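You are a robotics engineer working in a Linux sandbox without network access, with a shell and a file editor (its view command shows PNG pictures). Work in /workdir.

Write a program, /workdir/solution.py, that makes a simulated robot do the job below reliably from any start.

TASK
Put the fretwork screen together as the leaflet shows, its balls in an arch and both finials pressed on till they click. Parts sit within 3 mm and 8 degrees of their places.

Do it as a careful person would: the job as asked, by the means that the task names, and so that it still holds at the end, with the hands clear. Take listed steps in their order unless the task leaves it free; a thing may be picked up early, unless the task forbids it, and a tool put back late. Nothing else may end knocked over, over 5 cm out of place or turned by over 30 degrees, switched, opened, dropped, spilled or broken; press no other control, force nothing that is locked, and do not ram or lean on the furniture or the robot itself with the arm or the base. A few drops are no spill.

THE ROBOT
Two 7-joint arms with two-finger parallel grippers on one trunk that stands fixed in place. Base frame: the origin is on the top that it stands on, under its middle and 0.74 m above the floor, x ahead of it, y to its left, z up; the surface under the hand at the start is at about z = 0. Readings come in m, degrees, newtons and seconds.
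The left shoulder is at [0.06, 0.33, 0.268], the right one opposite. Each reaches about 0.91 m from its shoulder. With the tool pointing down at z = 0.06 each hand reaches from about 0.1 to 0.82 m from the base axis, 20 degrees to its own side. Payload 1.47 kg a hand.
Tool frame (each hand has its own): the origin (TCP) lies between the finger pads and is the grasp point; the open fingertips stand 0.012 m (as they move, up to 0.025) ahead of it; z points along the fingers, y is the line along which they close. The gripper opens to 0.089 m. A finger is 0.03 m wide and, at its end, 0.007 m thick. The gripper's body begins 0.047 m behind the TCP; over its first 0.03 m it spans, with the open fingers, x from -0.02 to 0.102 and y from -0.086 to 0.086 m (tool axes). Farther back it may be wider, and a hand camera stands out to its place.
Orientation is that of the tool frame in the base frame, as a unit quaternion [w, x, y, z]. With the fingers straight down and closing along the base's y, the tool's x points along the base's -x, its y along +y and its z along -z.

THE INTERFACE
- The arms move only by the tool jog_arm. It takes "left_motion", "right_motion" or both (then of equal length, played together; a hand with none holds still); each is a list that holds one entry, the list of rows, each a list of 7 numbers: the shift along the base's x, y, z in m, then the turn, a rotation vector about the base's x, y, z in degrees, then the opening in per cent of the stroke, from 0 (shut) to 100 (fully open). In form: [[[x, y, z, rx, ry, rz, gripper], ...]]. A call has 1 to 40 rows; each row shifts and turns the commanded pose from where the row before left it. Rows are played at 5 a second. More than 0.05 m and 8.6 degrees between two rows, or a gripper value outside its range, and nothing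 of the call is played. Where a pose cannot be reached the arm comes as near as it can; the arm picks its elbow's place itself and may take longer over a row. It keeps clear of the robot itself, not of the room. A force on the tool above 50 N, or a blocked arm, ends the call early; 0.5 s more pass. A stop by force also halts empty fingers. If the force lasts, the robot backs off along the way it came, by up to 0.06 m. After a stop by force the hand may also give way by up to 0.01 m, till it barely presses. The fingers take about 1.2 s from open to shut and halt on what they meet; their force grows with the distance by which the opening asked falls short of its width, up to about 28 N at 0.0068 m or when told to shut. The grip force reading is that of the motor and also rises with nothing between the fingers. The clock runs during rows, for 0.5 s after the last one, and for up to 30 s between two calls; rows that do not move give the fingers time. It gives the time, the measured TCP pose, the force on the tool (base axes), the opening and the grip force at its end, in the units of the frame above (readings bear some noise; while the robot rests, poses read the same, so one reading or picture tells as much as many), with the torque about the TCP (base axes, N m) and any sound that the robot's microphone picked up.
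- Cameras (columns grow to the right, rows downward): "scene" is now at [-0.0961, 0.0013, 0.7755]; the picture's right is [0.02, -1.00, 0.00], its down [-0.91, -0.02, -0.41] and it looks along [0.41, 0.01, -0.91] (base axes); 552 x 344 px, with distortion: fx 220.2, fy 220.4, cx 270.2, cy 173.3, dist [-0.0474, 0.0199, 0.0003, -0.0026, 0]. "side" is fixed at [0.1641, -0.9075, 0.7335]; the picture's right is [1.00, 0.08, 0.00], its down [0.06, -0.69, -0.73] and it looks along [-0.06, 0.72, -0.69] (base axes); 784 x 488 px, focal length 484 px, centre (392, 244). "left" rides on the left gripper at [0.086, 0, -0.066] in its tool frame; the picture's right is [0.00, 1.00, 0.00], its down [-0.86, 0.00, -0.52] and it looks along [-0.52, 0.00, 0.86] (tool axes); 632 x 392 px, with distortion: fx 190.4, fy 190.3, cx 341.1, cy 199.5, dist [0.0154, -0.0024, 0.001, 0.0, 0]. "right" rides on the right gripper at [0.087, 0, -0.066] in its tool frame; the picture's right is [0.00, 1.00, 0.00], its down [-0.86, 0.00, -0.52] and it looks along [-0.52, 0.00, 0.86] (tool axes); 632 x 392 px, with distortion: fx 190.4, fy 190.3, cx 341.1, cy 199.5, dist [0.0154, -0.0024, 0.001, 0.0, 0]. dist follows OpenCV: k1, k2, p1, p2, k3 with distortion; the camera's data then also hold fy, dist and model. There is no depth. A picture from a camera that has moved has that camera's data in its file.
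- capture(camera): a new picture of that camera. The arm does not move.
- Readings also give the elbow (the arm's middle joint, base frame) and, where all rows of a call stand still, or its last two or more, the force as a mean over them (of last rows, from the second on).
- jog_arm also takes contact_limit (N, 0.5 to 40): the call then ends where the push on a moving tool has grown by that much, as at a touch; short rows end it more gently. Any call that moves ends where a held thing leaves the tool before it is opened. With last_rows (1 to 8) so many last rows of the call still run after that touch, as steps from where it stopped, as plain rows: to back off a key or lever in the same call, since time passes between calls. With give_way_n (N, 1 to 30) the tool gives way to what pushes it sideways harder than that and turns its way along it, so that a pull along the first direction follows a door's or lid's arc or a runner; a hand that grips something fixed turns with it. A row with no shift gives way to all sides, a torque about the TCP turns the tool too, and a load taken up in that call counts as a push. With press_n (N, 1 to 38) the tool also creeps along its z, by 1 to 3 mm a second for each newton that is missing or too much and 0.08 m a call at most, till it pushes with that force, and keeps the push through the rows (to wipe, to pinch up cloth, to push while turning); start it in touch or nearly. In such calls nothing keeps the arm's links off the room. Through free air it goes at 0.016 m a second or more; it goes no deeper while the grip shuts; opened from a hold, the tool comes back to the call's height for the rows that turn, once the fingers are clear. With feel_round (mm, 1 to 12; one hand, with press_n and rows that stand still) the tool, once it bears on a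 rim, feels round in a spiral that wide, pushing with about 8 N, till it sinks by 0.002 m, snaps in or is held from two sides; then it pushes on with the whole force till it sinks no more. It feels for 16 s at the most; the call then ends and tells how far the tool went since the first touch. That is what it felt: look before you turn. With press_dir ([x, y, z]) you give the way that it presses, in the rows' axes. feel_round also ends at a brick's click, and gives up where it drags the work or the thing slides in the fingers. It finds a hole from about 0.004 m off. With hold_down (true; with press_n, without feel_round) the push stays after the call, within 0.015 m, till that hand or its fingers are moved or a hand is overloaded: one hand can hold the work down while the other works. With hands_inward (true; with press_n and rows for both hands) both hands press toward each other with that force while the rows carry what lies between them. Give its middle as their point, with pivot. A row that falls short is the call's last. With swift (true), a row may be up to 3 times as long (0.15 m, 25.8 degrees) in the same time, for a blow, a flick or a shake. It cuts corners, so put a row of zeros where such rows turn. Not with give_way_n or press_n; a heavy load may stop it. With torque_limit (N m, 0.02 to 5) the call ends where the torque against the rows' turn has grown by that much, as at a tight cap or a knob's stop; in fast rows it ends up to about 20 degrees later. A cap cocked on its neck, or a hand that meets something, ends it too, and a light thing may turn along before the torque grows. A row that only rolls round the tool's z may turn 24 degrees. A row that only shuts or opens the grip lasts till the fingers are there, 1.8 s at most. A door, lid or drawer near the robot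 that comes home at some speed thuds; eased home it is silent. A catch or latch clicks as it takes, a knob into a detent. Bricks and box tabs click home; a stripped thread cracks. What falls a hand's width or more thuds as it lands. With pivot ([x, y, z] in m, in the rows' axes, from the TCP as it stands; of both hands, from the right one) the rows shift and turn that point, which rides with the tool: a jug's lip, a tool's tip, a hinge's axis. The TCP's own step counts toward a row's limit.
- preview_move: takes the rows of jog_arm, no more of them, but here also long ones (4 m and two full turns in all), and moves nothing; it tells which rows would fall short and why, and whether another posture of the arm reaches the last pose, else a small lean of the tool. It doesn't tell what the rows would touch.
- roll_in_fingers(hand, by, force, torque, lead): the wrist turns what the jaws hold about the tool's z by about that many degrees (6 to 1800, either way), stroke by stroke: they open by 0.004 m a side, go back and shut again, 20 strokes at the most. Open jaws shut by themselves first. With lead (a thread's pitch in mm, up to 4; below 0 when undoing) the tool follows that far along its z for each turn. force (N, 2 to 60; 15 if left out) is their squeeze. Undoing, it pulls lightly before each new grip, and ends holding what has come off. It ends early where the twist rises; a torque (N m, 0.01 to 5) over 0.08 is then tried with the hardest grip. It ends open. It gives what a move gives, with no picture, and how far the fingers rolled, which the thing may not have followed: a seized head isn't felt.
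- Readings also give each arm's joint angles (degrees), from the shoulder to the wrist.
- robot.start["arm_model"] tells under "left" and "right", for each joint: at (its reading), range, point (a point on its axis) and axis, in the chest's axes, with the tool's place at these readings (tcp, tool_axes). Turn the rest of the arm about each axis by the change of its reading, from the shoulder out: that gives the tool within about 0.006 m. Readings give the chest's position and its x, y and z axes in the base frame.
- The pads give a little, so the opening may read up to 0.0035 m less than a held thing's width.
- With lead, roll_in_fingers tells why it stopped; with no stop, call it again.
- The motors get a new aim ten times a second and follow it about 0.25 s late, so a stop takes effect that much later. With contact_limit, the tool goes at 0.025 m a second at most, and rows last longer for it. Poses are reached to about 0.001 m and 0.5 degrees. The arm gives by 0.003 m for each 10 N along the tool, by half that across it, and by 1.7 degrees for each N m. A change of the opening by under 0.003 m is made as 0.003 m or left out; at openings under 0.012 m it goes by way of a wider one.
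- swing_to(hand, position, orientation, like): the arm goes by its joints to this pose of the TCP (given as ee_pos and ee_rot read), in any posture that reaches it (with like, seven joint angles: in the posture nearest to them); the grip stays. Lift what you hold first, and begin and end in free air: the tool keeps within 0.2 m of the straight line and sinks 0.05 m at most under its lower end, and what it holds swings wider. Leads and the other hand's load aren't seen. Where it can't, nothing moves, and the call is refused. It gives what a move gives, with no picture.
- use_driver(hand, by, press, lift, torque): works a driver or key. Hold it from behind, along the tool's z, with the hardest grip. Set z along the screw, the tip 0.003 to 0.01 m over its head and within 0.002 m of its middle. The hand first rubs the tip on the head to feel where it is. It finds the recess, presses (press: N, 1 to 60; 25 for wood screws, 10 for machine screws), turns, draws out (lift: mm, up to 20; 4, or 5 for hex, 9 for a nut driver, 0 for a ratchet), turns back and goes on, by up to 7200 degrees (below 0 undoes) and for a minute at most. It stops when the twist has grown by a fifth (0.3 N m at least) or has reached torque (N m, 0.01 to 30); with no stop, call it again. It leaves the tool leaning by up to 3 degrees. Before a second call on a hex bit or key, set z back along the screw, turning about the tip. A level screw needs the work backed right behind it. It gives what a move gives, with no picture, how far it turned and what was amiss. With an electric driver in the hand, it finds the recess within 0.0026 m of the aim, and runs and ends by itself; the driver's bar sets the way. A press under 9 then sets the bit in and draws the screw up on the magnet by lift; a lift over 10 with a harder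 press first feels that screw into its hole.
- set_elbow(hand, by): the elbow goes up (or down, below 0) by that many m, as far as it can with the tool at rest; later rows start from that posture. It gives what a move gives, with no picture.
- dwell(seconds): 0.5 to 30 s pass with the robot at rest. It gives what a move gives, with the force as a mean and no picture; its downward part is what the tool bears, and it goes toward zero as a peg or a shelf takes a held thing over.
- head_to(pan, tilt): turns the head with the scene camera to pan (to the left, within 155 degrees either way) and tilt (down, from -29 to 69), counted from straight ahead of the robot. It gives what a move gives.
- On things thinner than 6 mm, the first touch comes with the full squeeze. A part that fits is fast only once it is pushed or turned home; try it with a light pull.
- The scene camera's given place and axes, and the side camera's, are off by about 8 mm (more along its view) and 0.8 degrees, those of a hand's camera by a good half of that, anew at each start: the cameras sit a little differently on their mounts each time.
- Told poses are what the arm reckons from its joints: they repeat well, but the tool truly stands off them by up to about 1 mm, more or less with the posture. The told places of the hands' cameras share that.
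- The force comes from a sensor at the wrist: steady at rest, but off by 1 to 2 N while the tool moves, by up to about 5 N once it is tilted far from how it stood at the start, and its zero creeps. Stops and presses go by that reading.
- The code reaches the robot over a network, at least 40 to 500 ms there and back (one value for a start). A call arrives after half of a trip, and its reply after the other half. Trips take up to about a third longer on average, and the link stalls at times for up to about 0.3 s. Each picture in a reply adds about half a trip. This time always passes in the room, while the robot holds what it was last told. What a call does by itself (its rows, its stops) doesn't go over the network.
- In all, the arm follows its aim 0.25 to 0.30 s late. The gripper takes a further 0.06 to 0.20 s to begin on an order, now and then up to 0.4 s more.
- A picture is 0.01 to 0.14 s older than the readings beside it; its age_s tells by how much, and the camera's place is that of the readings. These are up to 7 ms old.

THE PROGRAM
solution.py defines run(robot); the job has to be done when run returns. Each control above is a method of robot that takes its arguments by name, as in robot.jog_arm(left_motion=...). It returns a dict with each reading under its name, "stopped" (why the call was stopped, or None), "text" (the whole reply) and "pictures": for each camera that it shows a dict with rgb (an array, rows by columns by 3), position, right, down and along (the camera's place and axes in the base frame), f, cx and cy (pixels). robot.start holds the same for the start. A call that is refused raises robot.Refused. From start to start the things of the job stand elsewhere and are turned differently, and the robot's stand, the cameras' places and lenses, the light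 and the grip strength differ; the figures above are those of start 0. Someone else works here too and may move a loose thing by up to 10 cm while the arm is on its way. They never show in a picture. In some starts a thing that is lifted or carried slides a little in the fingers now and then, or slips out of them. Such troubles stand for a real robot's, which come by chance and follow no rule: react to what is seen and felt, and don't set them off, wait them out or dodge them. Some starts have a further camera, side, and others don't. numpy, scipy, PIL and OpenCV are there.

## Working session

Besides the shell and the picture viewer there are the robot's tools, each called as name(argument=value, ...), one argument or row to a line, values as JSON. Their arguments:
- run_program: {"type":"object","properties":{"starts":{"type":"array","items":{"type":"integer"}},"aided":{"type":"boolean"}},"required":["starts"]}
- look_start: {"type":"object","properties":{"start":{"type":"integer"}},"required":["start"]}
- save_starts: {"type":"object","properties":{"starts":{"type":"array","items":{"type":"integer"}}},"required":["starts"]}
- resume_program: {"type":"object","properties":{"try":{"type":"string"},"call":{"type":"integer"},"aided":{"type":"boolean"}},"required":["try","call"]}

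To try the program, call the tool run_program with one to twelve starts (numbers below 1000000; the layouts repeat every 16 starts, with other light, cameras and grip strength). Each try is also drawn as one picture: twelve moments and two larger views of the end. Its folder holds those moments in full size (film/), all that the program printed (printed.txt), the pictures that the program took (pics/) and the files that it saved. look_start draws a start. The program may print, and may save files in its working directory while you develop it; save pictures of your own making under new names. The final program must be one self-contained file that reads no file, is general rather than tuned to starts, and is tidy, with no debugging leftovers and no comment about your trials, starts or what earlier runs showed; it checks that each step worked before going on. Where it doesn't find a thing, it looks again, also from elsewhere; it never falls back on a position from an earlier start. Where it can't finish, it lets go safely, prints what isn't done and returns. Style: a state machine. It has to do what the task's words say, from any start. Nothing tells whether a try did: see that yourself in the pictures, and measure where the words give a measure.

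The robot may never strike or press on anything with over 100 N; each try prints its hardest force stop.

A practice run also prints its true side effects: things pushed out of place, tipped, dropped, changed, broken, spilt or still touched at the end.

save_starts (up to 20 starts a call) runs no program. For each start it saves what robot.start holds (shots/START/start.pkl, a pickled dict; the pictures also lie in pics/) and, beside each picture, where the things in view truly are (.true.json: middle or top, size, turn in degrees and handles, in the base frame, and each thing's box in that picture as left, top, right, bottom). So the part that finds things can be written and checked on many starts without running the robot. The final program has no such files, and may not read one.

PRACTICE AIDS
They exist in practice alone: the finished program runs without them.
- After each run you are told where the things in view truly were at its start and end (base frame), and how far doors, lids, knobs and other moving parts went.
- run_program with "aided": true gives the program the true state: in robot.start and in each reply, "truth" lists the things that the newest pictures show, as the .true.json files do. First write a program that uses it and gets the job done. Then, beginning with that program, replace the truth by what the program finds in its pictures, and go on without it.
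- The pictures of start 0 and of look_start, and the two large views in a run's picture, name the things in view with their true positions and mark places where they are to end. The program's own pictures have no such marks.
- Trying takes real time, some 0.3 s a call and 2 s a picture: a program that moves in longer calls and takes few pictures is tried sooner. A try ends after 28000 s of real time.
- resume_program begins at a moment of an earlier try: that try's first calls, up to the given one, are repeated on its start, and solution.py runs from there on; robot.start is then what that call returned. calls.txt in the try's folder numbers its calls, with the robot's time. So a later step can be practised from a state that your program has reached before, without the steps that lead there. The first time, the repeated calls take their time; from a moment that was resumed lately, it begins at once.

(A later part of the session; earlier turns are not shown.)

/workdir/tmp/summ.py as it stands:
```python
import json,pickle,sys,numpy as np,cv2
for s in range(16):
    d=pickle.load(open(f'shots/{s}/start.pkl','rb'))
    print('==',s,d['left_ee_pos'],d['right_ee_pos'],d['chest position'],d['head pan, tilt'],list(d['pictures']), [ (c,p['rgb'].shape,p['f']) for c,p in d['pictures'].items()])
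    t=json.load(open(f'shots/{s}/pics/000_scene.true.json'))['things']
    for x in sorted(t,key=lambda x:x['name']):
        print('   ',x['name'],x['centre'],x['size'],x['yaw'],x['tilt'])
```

run_program(
  starts=[60,65,69,70,71,72,73,74,75,76],
  aided=true,
)

```text
start 60: the program ran to its end; ended at 913 s after 589 calls; force stops 0; side effects: none; picture: runs/033_start60/film.png
truly, at the start (base frame, m): low spindle middle [0.292, 0.168, 0.086], turned -62.0 degrees; maple ball middle [0.34, -0.54, 0.016], turned -125.0 degrees; middle spindle middle [0.236, 0.274, 0.086], turned -62.0 degrees; maple ball middle [0.334, -0.463, 0.016], turned 45.0 degrees; high spindle middle [0.321, 0.115, 0.086], turned -62.0 degrees; maple ball middle [0.347, -0.655, 0.016], turned 180.0 degrees; middle spindle middle [0.264, 0.221, 0.086], turned -62.0 degrees; maple ball middle [0.135, -0.688, 0.016], turned 139.0 degrees; low spindle middle [0.345, 0.229, 0.086], turned -62.0 degrees; maple ball middle [0.108, -0.606, 0.016], turned 105.0 degrees; end post middle [0.31, 0.296, 0.095], turned -62.0 degrees; end post middle [0.38, 0.163, 0.095], turned -62.0 degrees; top rail middle [0.312, -0.146, 0.009], turned -91.0 degrees; acorn finial middle [0.229, -0.661, 0.012], turned 37.0 degrees; acorn finial middle [0.09, -0.456, 0.012], turned 69.0 degrees; leaflet middle [0.483, -0.363, 0.133], turned -91.0 degrees
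truly, at the end (base frame, m): low spindle middle [0.19, -0.25, 0.086], turned 4.0 degrees; maple ball middle [0.191, -0.1, 0.094], turned -27.0 degrees; middle spindle middle [0.19, -0.1, 0.086], turned -86.0 degrees; maple ball middle [0.19, -0.151, 0.12], turned -76.0 degrees; high spindle middle [0.19, -0.151, 0.086], turned -79.0 degrees; maple ball middle [0.19, -0.05, 0.068], turned -98.0 degrees; middle spindle middle [0.19, -0.201, 0.086], turned -75.0 degrees; maple ball middle [0.191, -0.25, 0.068], turned -144.0 degrees; low spindle middle [0.19, -0.05, 0.086], turned -94.0 degrees; maple ball middle [0.19, -0.2, 0.094], turned -145.0 degrees; end post middle [0.19, 0.004, 0.095], turned -90.0 degrees; end post middle [0.19, -0.305, 0.095], turned -90.0 degrees; top rail middle [0.19, -0.15, 0.16], turned -90.0 degrees; acorn finial middle [0.19, 0.004, 0.189], turned 20.0 degrees; acorn finial middle [0.19, -0.305, 0.189], turned -173.0 degrees

start 65: the program ran to its end; ended at 1461 s after 970 calls; force stops 1, the hardest at 51 N; side effects: none; picture: runs/033_start65/film.png
truly, at the start (base frame, m): low spindle middle [0.284, 0.264, 0.086], turned -98.0 degrees; maple ball middle [0.123, -0.451, 0.016], turned -41.0 degrees; middle spindle middle [0.301, 0.383, 0.086], turned -98.0 degrees; maple ball middle [0.33, -0.292, 0.016], turned -33.0 degrees; high spindle middle [0.275, 0.204, 0.086], turned -98.0 degrees; maple ball middle [0.119, -0.554, 0.016], turned -144.0 degrees; middle spindle middle [0.292, 0.323, 0.086], turned -98.0 degrees; maple ball middle [0.192, -0.578, 0.016], turned 120.0 degrees; low spindle middle [0.362, 0.283, 0.086], turned -98.0 degrees; maple ball middle [0.208, -0.454, 0.028],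 turned -155.0 degrees; end post middle [0.373, 0.357, 0.095], turned -98.0 degrees; end post middle [0.352, 0.209, 0.095], turned -98.0 degrees; top rail middle [0.275, -0.041, 0.009], turned -94.0 degrees; acorn finial middle [0.145, -0.237, 0.012], turned -88.0 degrees; acorn finial middle [0.347, -0.486, 0.012], turned 169.0 degrees; peg board middle [0.23, -0.41, 0.011], turned -90.0 degrees
truly, at the end (base frame, m): low spindle middle [0.19, -0.149, 0.086], turned -140.0 degrees; maple ball middle [0.19, -0.099, 0.094], turned -133.0 degrees; middle spindle middle [0.19, 0.001, 0.086], turned -145.0 degrees; maple ball middle [0.19, -0.05, 0.12], turned -41.0 degrees; high spindle middle [0.19, -0.049, 0.086], turned -107.0 degrees; maple ball middle [0.191, 0.051, 0.068], turned -118.0 degrees; middle spindle middle [0.19, -0.099, 0.086], turned -140.0 degrees; maple ball middle [0.19, -0.149, 0.068], turned 118.0 degrees; low spindle middle [0.191, 0.051, 0.086], turned -145.0 degrees; maple ball middle [0.19, 0.0, 0.094], turned -163.0 degrees; end post middle [0.19, -0.204, 0.095], turned -90.0 degrees; end post middle [0.191, 0.105, 0.095], turned 0.0 degrees; top rail middle [0.19, -0.049, 0.16], turned -90.0 degrees; acorn finial middle [0.191, 0.105, 0.189], turned 108.0 degrees; acorn finial middle [0.347, -0.486, 0.012], turned 169.0 degrees

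start 69: the program ran to its end; ended at 1133 s after 694 calls; force stops 0; side effects: none; picture: runs/033_start69/film.png
truly, at the start (base frame, m): low spindle middle [0.249, 0.218, 0.086], turned -101.0 degrees; maple ball middle [0.201, -0.366, 0.02], turned 179.0 degrees; middle spindle middle [0.271, 0.336, 0.086], turned -101.0 degrees; maple ball middle [0.339, -0.418, 0.016], turned 123.0 degrees; high spindle middle [0.238, 0.159, 0.086], turned -101.0 degrees; maple ball middle [0.185, -0.658, 0.016], turned 168.0 degrees; middle spindle middle [0.26, 0.277, 0.086], turned -101.0 degrees; maple ball middle [0.342, -0.482, 0.016], turned 55.0 degrees; low spindle middle [0.328, 0.234, 0.086], turned -101.0 degrees; maple ball middle [0.105, -0.635, 0.016], turned -60.0 degrees; end post middle [0.342, 0.307, 0.095], turned -101.0 degrees; end post middle [0.314, 0.16, 0.095], turned -101.0 degrees; top rail middle [0.297, -0.111, 0.009], turned -91.0 degrees; acorn finial middle [0.271, -0.671, 0.012], turned -121.0 degrees; acorn finial middle [0.137, -0.551, 0.012], turned 11.0 degrees; peg board middle [0.23, -0.51, 0.011], turned -90.0 degrees
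truly, at the end (base frame, m): low spindle middle [0.19, -0.249, 0.086], turned -159.0 degrees; maple ball middle [0.19, -0.149, 0.12], turned -76.0 degrees; middle spindle middle [0.19, -0.1, 0.086], turned -102.0 degrees; maple ball middle [0.19, -0.1, 0.094], turned 101.0 degrees; high spindle middle [0.19, -0.15, 0.086], turned -133.0 degrees; maple ball middle [0.19, -0.25, 0.068], turned -45.0 degrees; middle spindle middle [0.19, -0.199, 0.086], turned -101.0 degrees; maple ball middle [0.19, -0.2, 0.094], turned 84.0 degrees; low spindle middle [0.19, -0.049, 0.086], turned -128.0 degrees; maple ball middle [0.191, -0.05, 0.068], turned -20.0 degrees; end post middle [0.19, 0.006, 0.095], turned -90.0 degrees; end post middle [0.191, -0.305, 0.095], turned -180.0 degrees; top rail middle [0.19, -0.149, 0.16], turned -90.0 degrees; acorn finial middle [0.191, -0.305, 0.189], turned -56.0 degrees; acorn finial middle [0.19, 0.005, 0.189], turned -117.0 degrees

start 70: the program ran to its end; ended at 1030 s after 644 calls; force stops 0; side effects: none; picture: runs/033_start70/film.png
truly, at the start (base frame, m): low spindle middle [0.177, 0.183, 0.086], turned -84.0 degrees; maple ball middle [0.275, -0.178, 0.016], turned -65.0 degrees; middle spindle middle [0.165, 0.302, 0.086], turned -84.0 degrees; maple ball middle [0.246, -0.559, 0.028], turned 13.0 degrees; high spindle middle [0.183, 0.123, 0.086], turned -84.0 degrees; maple ball middle [0.122, -0.502, 0.016], turned -43.0 degrees; middle spindle middle [0.171, 0.243, 0.086], turned -84.0 degrees; maple ball middle [0.197, -0.737, 0.017], turned -1.0 degrees; low spindle middle [0.249, 0.22, 0.086], turned -84.0 degrees; maple ball middle [0.145, -0.651, 0.016], turned -31.0 degrees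; end post middle [0.241, 0.295, 0.095], turned -84.0 degrees; end post middle [0.256, 0.146, 0.095], turned -84.0 degrees; top rail middle [0.481, 0.058, 0.009], turned -86.0 degrees; acorn finial middle [0.145, -0.583, 0.02], turned 158.0 degrees; acorn finial middle [0.351, -0.471, 0.012], turned 15.0 degrees; bottom rail middle [0.19, -0.15, 0.013], turned -90.0 degrees
truly, at the end (base frame, m): low spindle middle [0.191, -0.051, 0.086], turned 81.0 degrees; maple ball middle [0.19, -0.201, 0.094], turned 145.0 degrees; middle spindle middle [0.191, -0.101, 0.086], turned -24.0 degrees; maple ball middle [0.191, -0.05, 0.068], turned -11.0 degrees; high spindle middle [0.19, -0.151, 0.086], turned -157.0 degrees; maple ball middle [0.191, -0.1, 0.094], turned -2.0 degrees; middle spindle middle [0.191, -0.201, 0.086], turned -114.0 degrees; maple ball middle [0.19, -0.151, 0.12], turned -123.0 degrees; low spindle middle [0.19, -0.251, 0.086], turned -115.0 degrees; maple ball middle [0.191, -0.25, 0.068], turned 83.0 degrees; end post middle [0.191, 0.004, 0.095], turned -90.0 degrees; end post middle [0.191, -0.306, 0.095], turned 0.0 degrees; top rail middle [0.191, -0.151, 0.16], turned -90.0 degrees; acorn finial middle [0.191, -0.306, 0.189], turned 91.0 degrees; acorn finial middle [0.191, 0.004, 0.189], turned -4.0 degrees

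start 71: the program ran to its end; ended at 1761 s after 926 calls; force stops 0; side effects: none; picture: runs/033_start71/film.png
truly, at the start (base frame, m): low spindle middle [0.175, 0.511, 0.086], turned -113.0 degrees; maple ball middle [0.353, 0.185, 0.016], turned 118.0 degrees; middle spindle middle [0.222, 0.621, 0.086], turned -113.0 degrees; maple ball middle [0.356, -0.207, 0.016], turned 162.0 degrees; high spindle middle [0.152, 0.455, 0.086], turned -113.0 degrees; maple ball middle [0.326, -0.263, 0.016], turned 13.0 degrees; middle spindle middle [0.199, 0.566, 0.086], turned -113.0 degrees; maple ball middle [0.256, -0.382, 0.016], turned 141.0 degrees; low spindle middle [0.256, 0.509, 0.086], turned -113.0 degrees; maple ball middle [0.272, -0.302, 0.028], turned -9.0 degrees; end post middle [0.285, 0.578, 0.095], turned -113.0 degrees; end post middle [0.226, 0.44, 0.095], turned -113.0 degrees; top rail middle [0.275, 0.147, 0.009], turned -83.0 degrees; acorn finial middle [0.117, 0.023, 0.012], turned -79.0 degrees; acorn finial middle [0.125, -0.112, 0.012], turned 76.0 degrees; leaflet middle [0.494, -0.1, 0.133], turned -87.0 degrees
truly, at the end (base frame, m): low spindle middle [0.19, 0.05, 0.086], turned 137.0 degrees; maple ball middle [0.19, 0.15, 0.12], turned -38.0 degrees; middle spindle middle [0.191, 0.2, 0.086], turned -87.0 degrees; maple ball middle [0.19, 0.2, 0.094], turned -136.0 degrees; high spindle middle [0.19, 0.15, 0.086], turned 153.0 degrees; maple ball middle [0.191, 0.1, 0.094], turned 104.0 degrees; middle spindle middle [0.19, 0.1, 0.086], turned 81.0 degrees; maple ball middle [0.19, 0.05, 0.068], turned 118.0 degrees; low spindle middle [0.19, 0.25, 0.086], turned -172.0 degrees; maple ball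 middle [0.19, 0.25, 0.068], turned 161.0 degrees; end post middle [0.191, 0.305, 0.095], turned -90.0 degrees; end post middle [0.19, -0.005, 0.095], turned -180.0 degrees; top rail middle [0.398, 0.344, 0.018], turned -109.0 degrees; acorn finial middle [0.273, 0.087, 0.012], turned 120.0 degrees; acorn finial middle [0.125, -0.112, 0.012], turned 76.0 degrees

start 72: the program ran to its end; ended at 921 s after 523 calls; force stops 0; side effects: none; picture: runs/033_start72/film.png
truly, at the start (base frame, m): low spindle middle [0.231, 0.421, 0.086], turned -63.0 degrees; maple ball middle [0.095, 0.075, 0.016], turned -138.0 degrees; middle spindle middle [0.177, 0.528, 0.086], turned -63.0 degrees; maple ball middle [0.233, -0.196, 0.028], turned 166.0 degrees; high spindle middle [0.258, 0.367, 0.086], turned -63.0 degrees; maple ball middle [0.168, -0.361, 0.017], turned -106.0 degrees; middle spindle middle [0.204, 0.474, 0.086], turned -63.0 degrees; maple ball middle [0.116, -0.249, 0.016], turned -89.0 degrees; low spindle middle [0.284, 0.481, 0.086], turned -63.0 degrees; maple ball middle [0.227, -0.489, 0.016], turned 139.0 degrees; end post middle [0.251, 0.548, 0.095], turned -63.0 degrees; end post middle [0.318, 0.414, 0.095], turned -63.0 degrees; top rail middle [0.426, 0.147, 0.009], turned 40.0 degrees; acorn finial middle [0.315, -0.411, 0.024], turned 103.0 degrees; acorn finial middle [0.097, -0.128, 0.012], turned -53.0 degrees; leaflet middle [0.486, -0.24, 0.133], turned -96.0 degrees
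truly, at the end (base frame, m): low spindle middle [0.19, 0.149, 0.086], turned -22.0 degrees; maple ball middle [0.28, 0.176, 0.017], turned -126.0 degrees; middle spindle middle [0.19, 0.099, 0.086], turned 132.0 degrees; maple ball middle [0.233, -0.196, 0.028], turned 166.0 degrees; high spindle middle [0.19, 0.049, 0.086], turned -124.0 degrees; maple ball middle [0.168, -0.361, 0.017], turned -106.0 degrees; middle spindle middle [0.19, -0.001, 0.086], turned -140.0 degrees; maple ball middle [0.471, 0.059, 0.016], turned 1.0 degrees; low spindle middle [0.19, -0.051, 0.086], turned -96.0 degrees; maple ball middle [0.227, -0.489, 0.016], turned 139.0 degrees; end post middle [0.147, 0.639, 0.014], turned -2.0 degrees; end post middle [0.411, 0.322, 0.014], turned -49.0 degrees; top rail middle [0.426, 0.147, 0.009], turned 40.0 degrees; acorn finial middle [0.315, -0.411, 0.024], turned 103.0 degrees; acorn finial middle [0.31, -0.059, 0.012], turned -21.0 degrees

start 73: the program ran to its end; ended at 1188 s after 661 calls; force stops 0; side effects: none; picture: runs/033_start73/film.png
truly, at the start (base frame, m): low spindle middle [0.316, 0.265, 0.086], turned -105.0 degrees; maple ball middle [0.197, -0.577, 0.028], turned -174.0 degrees; middle spindle middle [0.348, 0.381, 0.086], turned -105.0 degrees; maple ball middle [0.262, -0.434, 0.028], turned -113.0 degrees; high spindle middle [0.301, 0.207, 0.086], turned -105.0 degrees; maple ball middle [0.336, -0.563, 0.016], turned -117.0 degrees; middle spindle middle [0.332, 0.323, 0.086], turned -105.0 degrees; maple ball middle [0.337, -0.475, 0.016], turned 34.0 degrees; low spindle middle [0.397, 0.274, 0.086], turned -105.0 degrees; maple ball middle [0.119, -0.574, 0.016], turned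 170.0 degrees; end post middle [0.416, 0.347, 0.095], turned -105.0 degrees; end post middle [0.377, 0.202, 0.095], turned -105.0 degrees; top rail middle [0.307, -0.078, 0.009], turned -88.0 degrees; acorn finial middle [0.318, -0.316, 0.012], turned -36.0 degrees; acorn finial middle [0.22, -0.642, 0.012], turned 45.0 degrees; leaflet middle [0.514, -0.339, 0.133], turned -90.0 degrees
truly, at the end (base frame, m): low spindle middle [0.19, -0.2, 0.086], turned -167.0 degrees; maple ball middle [0.19, -0.15, 0.094], turned -131.0 degrees; middle spindle middle [0.19, -0.05, 0.086], turned 122.0 degrees; maple ball middle [0.19, -0.1, 0.12], turned -32.0 degrees; high spindle middle [0.19, -0.1, 0.086], turned -69.0 degrees; maple ball middle [0.191, -0.201, 0.068], turned -35.0 degrees; middle spindle middle [0.19, -0.15, 0.086], turned -179.0 degrees; maple ball middle [0.189, -0.05, 0.094], turned 96.0 degrees; low spindle middle [0.19, 0.0, 0.086], turned -137.0 degrees; maple ball middle [0.19, -0.001, 0.068], turned 147.0 degrees; end post middle [0.19, 0.055, 0.095], turned -180.0 degrees; end post middle [0.191, -0.255, 0.095], turned -179.0 degrees; top rail middle [0.19, -0.1, 0.16], turned -90.0 degrees; acorn finial middle [0.19, 0.055, 0.189], turned 13.0 degrees; acorn finial middle [0.191, -0.255, 0.189], turned 73.0 degrees

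start 74: the program ran to its end; ended at 1415 s after 878 calls; force stops 0; side effects: none; picture: runs/033_start74/film.png
truly, at the start (base frame, m): low spindle middle [0.257, 0.324, 0.086], turned -110.0 degrees; maple ball middle [0.327, -0.552, 0.016], turned -33.0 degrees; middle spindle middle [0.297, 0.437, 0.086], turned -110.0 degrees; maple ball middle [0.304, -0.245, 0.016], turned 131.0 degrees; high spindle middle [0.236, 0.267, 0.086], turned -110.0 degrees; maple ball middle [0.154, -0.577, 0.016], turned -172.0 degrees; middle spindle middle [0.277, 0.38, 0.086], turned -110.0 degrees; maple ball middle [0.122, -0.496, 0.016], turned 92.0 degrees; low spindle middle [0.337, 0.326, 0.086], turned -110.0 degrees; maple ball middle [0.174, -0.282, 0.028], turned -73.0 degrees; end post middle [0.363, 0.397, 0.095], turned -110.0 degrees; end post middle [0.312, 0.256, 0.095], turned -110.0 degrees; top rail middle [0.323, -0.016, 0.009], turned -90.0 degrees; acorn finial middle [0.125, -0.224, 0.012], turned -170.0 degrees; acorn finial middle [0.258, -0.516, 0.024], turned -93.0 degrees; drying block middle [0.302, 0.339, 0.013], turned -110.0 degrees
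truly, at the end (base frame, m): low spindle middle [0.19, -0.149, 0.086], turned -177.0 degrees; maple ball middle [0.19, 0.05, 0.068], turned 56.0 degrees; middle spindle middle [0.19, 0.001, 0.086], turned -142.0 degrees; maple ball middle [0.19, 0.0, 0.094], turned 79.0 degrees; high spindle middle [0.19, -0.049, 0.086], turned 165.0 degrees; maple ball middle [0.189, -0.149, 0.068], turned -97.0 degrees; middle spindle middle [0.19, -0.099, 0.086], turned -140.0 degrees; maple ball middle [0.189, -0.1, 0.094], turned -146.0 degrees; low spindle middle [0.19, 0.051, 0.086], turned -156.0 degrees; maple ball middle [0.189, -0.049, 0.12], turned 60.0 degrees; end post middle [0.19, -0.204, 0.095], turned -180.0 degrees; end post middle [0.19, 0.106, 0.095], turned 91.0 degrees; top rail middle [0.19, -0.05, 0.16], turned -90.0 degrees; acorn finial middle [0.19, 0.106, 0.189], turned 23.0 degrees; acorn finial middle [0.19, -0.204, 0.189], turned -76.0 degrees

start 75: the program ran to its end; ended at 891 s after 582 calls; force stops 0; side effects: none; picture: runs/033_start75/film.png
truly, at the start (base frame, m): low spindle middle [0.217, 0.237, 0.086], turned -112.0 degrees; maple ball middle [0.116, -0.42, 0.017], turned 54.0 degrees; middle spindle middle [0.261, 0.349, 0.086], turned -112.0 degrees; maple ball middle [0.108, -0.588, 0.016], turned -10.0 degrees; high spindle middle [0.195, 0.181, 0.086], turned -112.0 degrees; maple ball middle [0.324, -0.542, 0.016], turned 52.0 degrees; middle spindle middle [0.239, 0.293, 0.086], turned -112.0 degrees; maple ball middle [0.273, -0.676, 0.016], turned 168.0 degrees; low spindle middle [0.298, 0.237, 0.086], turned -112.0 degrees; maple ball middle [0.306, -0.317, 0.016], turned 156.0 degrees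; end post middle [0.326, 0.307, 0.095], turned -112.0 degrees; end post middle [0.27, 0.168, 0.095], turned -112.0 degrees; top rail middle [0.311, -0.092, 0.009], turned 97.0 degrees; acorn finial middle [0.255, -0.622, 0.024], turned -118.0 degrees; acorn finial middle [0.109, -0.459, 0.012], turned -84.0 degrees; leaflet middle [0.488, -0.374, 0.133], turned -96.0 degrees
truly, at the end (base frame, m): low spindle middle [0.191, -0.25, 0.086], turned -68.0 degrees; maple ball middle [0.19, -0.151, 0.12], turned 12.0 degrees; middle spindle middle [0.191, -0.1, 0.086], turned -105.0 degrees; maple ball middle [0.191, -0.05, 0.068], turned 11.0 degrees; high spindle middle [0.19, -0.15, 0.086], turned -127.0 degrees; maple ball middle [0.19, -0.201, 0.094], turned 101.0 degrees; middle spindle middle [0.19, -0.2, 0.086], turned -125.0 degrees; maple ball middle [0.191, -0.25, 0.068], turned -123.0 degrees; low spindle middle [0.19, -0.051, 0.086], turned -126.0 degrees; maple ball middle [0.19, -0.101, 0.094], turned -145.0 degrees; end post middle [0.19, 0.005, 0.095], turned -89.0 degrees; end post middle [0.191, -0.305, 0.095], turned -180.0 degrees; top rail middle [0.19, -0.15, 0.16], turned 90.0 degrees; acorn finial middle [0.19, 0.005, 0.189], turned 4.0 degrees; acorn finial middle [0.191, -0.305, 0.189], turned -63.0 degrees

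start 76: the program ran to its end; ended at 1233 s after 653 calls; force stops 0; side effects: none; picture: runs/033_start76/film.png
truly, at the start (base frame, m): low spindle middle [0.292, 0.168, 0.086], turned -62.0 degrees; maple ball middle [0.34, -0.54, 0.016], turned -125.0 degrees; middle spindle middle [0.236, 0.274, 0.086], turned -62.0 degrees; maple ball middle [0.334, -0.463, 0.016], turned 45.0 degrees; high spindle middle [0.321, 0.115, 0.086], turned -62.0 degrees; maple ball middle [0.347, -0.655, 0.016], turned 180.0 degrees; middle spindle middle [0.264, 0.221, 0.086], turned -62.0 degrees; maple ball middle [0.135, -0.688, 0.016], turned 139.0 degrees; low spindle middle [0.345, 0.229, 0.086], turned -62.0 degrees; maple ball middle [0.108, -0.606, 0.016], turned 105.0 degrees; end post middle [0.31, 0.296, 0.095], turned -62.0 degrees; end post middle [0.38, 0.163, 0.095], turned -62.0 degrees; top rail middle [0.312, -0.146, 0.009], turned -91.0 degrees; acorn finial middle [0.229, -0.661, 0.012], turned 37.0 degrees; acorn finial middle [0.09, -0.456, 0.012], turned 69.0 degrees; bottom rail middle [0.19, -0.15, 0.013], turned -90.0 degrees
truly, at the end (base frame, m): low spindle middle [0.19, -0.25, 0.086], turned 56.0 degrees; maple ball middle [0.19, -0.101, 0.094], turned 150.0 degrees; middle spindle middle [0.19, -0.1, 0.086], turned -69.0 degrees; maple ball middle [0.19, -0.15, 0.12], turned 58.0 degrees; high spindle middle [0.19, -0.15, 0.086], turned -60.0 degrees; maple ball middle [0.19, -0.051, 0.068], turned -114.0 degrees; middle spindle middle [0.19, -0.2, 0.086], turned -94.0 degrees; maple ball middle [0.19, -0.25, 0.068], turned -143.0 degrees; low spindle middle [0.19, -0.05, 0.086], turned -88.0 degrees; maple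 ball middle [0.19, -0.2, 0.094], turned -178.0 degrees; end post middle [0.189, 0.005, 0.095], turned -180.0 degrees; end post middle [0.191, -0.305, 0.095], turned -90.0 degrees; top rail middle [0.19, -0.15, 0.16], turned -90.0 degrees; acorn finial middle [0.189, 0.005, 0.189], turned 14.0 degrees; acorn finial middle [0.191, -0.305, 0.189], turned -68.0 degrees
```

```bash
cd /workdir; wc -l src/*.py; ls runs | tail -12
```

```text
   167 src/00_head.py
   293 src/10_arm.py
   160 src/20_shapes.py
   235 src/30_vision.py
   202 src/40_find.py
   293 src/50_hand.py
   334 src/60_bench.py
   411 src/70_handling.py
   359 src/80_job.py
  2454 total
032_start67
032_start68
033_start60
033_start65
033_start69
033_start70
033_start71
033_start72
033_start73
033_start74
033_start75
033_start76
```

```bash
cd /workdir/dev; python3 summ.py '033_*' 30 2>&1 | head -150
```

```text
033_start65 ['Not done: finial set in, finial pressed home.'] end 1460.5 | put92 sea103 put131 sea142 [167 high spindle has left fingers] [280 post has left fingers] sea285 slid311 thud366 [366 ball has left fingers] sea371 [433 ball did not come up] sea446 [544 top rail has left fingers] sea549 [599 finial has left fingers] [606 right hand did not get through: stopped in row ] [616 finial has not clicked] [642 finial has not clicked] [666 finial has not clicked] [691 finial has not clicked] [716 finial has not clicked] [742 finial has not clicked] [768 finial has not clicked] [794 finial has not clicked] [819 finial has not clicked] [844 finial has not clicked] [869 finial has not clicked] [894 finial has not clicked] [920 finial has not clicked] ...31
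033_start69 ['The screen is together.'] end 1132.9 | put91 [91 finial has left fingers] sea96 put119 [119 ball has left fingers] sea125 put149 sea160 [208 low spindle has left fingers] sea213 [353 post has left fingers] sea358 sea370 slid409 [453 fingers closed to 0.0000 m on ball] sea465 [636 something is in way of finial] sea644 
033_start70 ['The screen is together.'] end 1030.4 | thud113 [113 left hand did not get through: stopped in row 1] sea117 slid238 thud320 [320 ball has left fingers] sea325 sea337 [418 ball is no longer where it was] sea426 thud540 [540 finial has left fingers] sea545 sea557 put580 sea591 
033_start71 ['Not done: top rail set in, finial set in, finial set in.'] end 1761.2 | sea79 sea90 put120 sea131 put154 [154 finial has left fingers] sea160 [184 high spindle has left fingers] sea190 [238 low spindle has left fingers] sea243 [338 middle spindle has left fingers] sea343 put367 [367 ball has left fingers] sea373 put396 sea407 [419 there is no room to grip middle spindle] sea420 ref441x2 [441 left hand cannot get there] ref448x2 [448 left hand cannot get there] ref452x2 [452 left hand cannot get there] put456 sea468 RIM490x3 ref610 ...62
033_start72 ['Not done: post set in, post set in, ball set in, ball set in'] end 920.6 | sea78 put105 [105 ball has left fingers] sea110 put136 sea147 put170 sea183 [233 low spindle has left fingers] sea238 [362 post has left fingers] sea367 [391 left hand cannot get there] [393 left hand cannot get there] [395 left hand cannot get there] put397 sea407 [431 left hand cannot get there] [433 left hand cannot get there] [435 left hand cannot get there] put437 sea448 [462 post is no longer where it was] sea469 sea484 put507 [507 left hand cannot get there] put509 [509 left hand cannot get there] put511 ...37
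033_start73 ['The screen is together.'] end 1188.0 | sea78 [105 high spindle has left fingers] sea110 [229 middle spindle has left fingers] sea234 [285 post has left fingers] sea290 slid314 thud362 [362 ball has left fingers] sea367 put391 sea402 [437 fingers closed to 0.0000 m on ball] sea449 [588 finial has left fingers] [595 right hand did not get through: stopped in row ] 
033_start74 ['The screen is together.'] end 1415.1 | put92 [92 finial has left fingers] sea97 put120 sea131 [157 high spindle has left fingers] sea163 [187 low spindle has left fingers] sea193 [253 high spindle is no longer where it was] sea260 sea273 [295 left hand cannot get there] [297 left hand cannot get there] [299 left hand cannot get there] put301 sea312 [382 middle spindle has left fingers] sea387 [435 post has left fingers] [442 post is not in its seat] sea460 [501 post is no longer where it was] sea508 [532 post has left fingers] sea538 slid588 RIM588x3 [646 ball has left fingers] sea651 ...32
033_start75 ['The screen is together.'] end 891.0 | sea79 sea90 put115 sea126 thud223 [223 middle spindle has left fingers] sea228 [416 ball has left fingers] sea421 ref550 
033_start76 ['The screen is together.'] end 1232.6 | [182 middle spindle has left fingers] sea187 [258 post has left fingers] sea263 sea276 put298 sea309 [349 ball is no longer where it was] sea356 [404 ball has left fingers] sea409 put588 sea599 slid622 
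033_start60 ['The screen is together.'] end 912.6 | [89 high spindle has left fingers] [106 low spindle has left fingers] sea111 [209 middle spindle has left fingers] sea214 [381 ball has left fingers] sea386 put519 thud519 [519 finial has left fingers] sea524 sea537 slid559 
```

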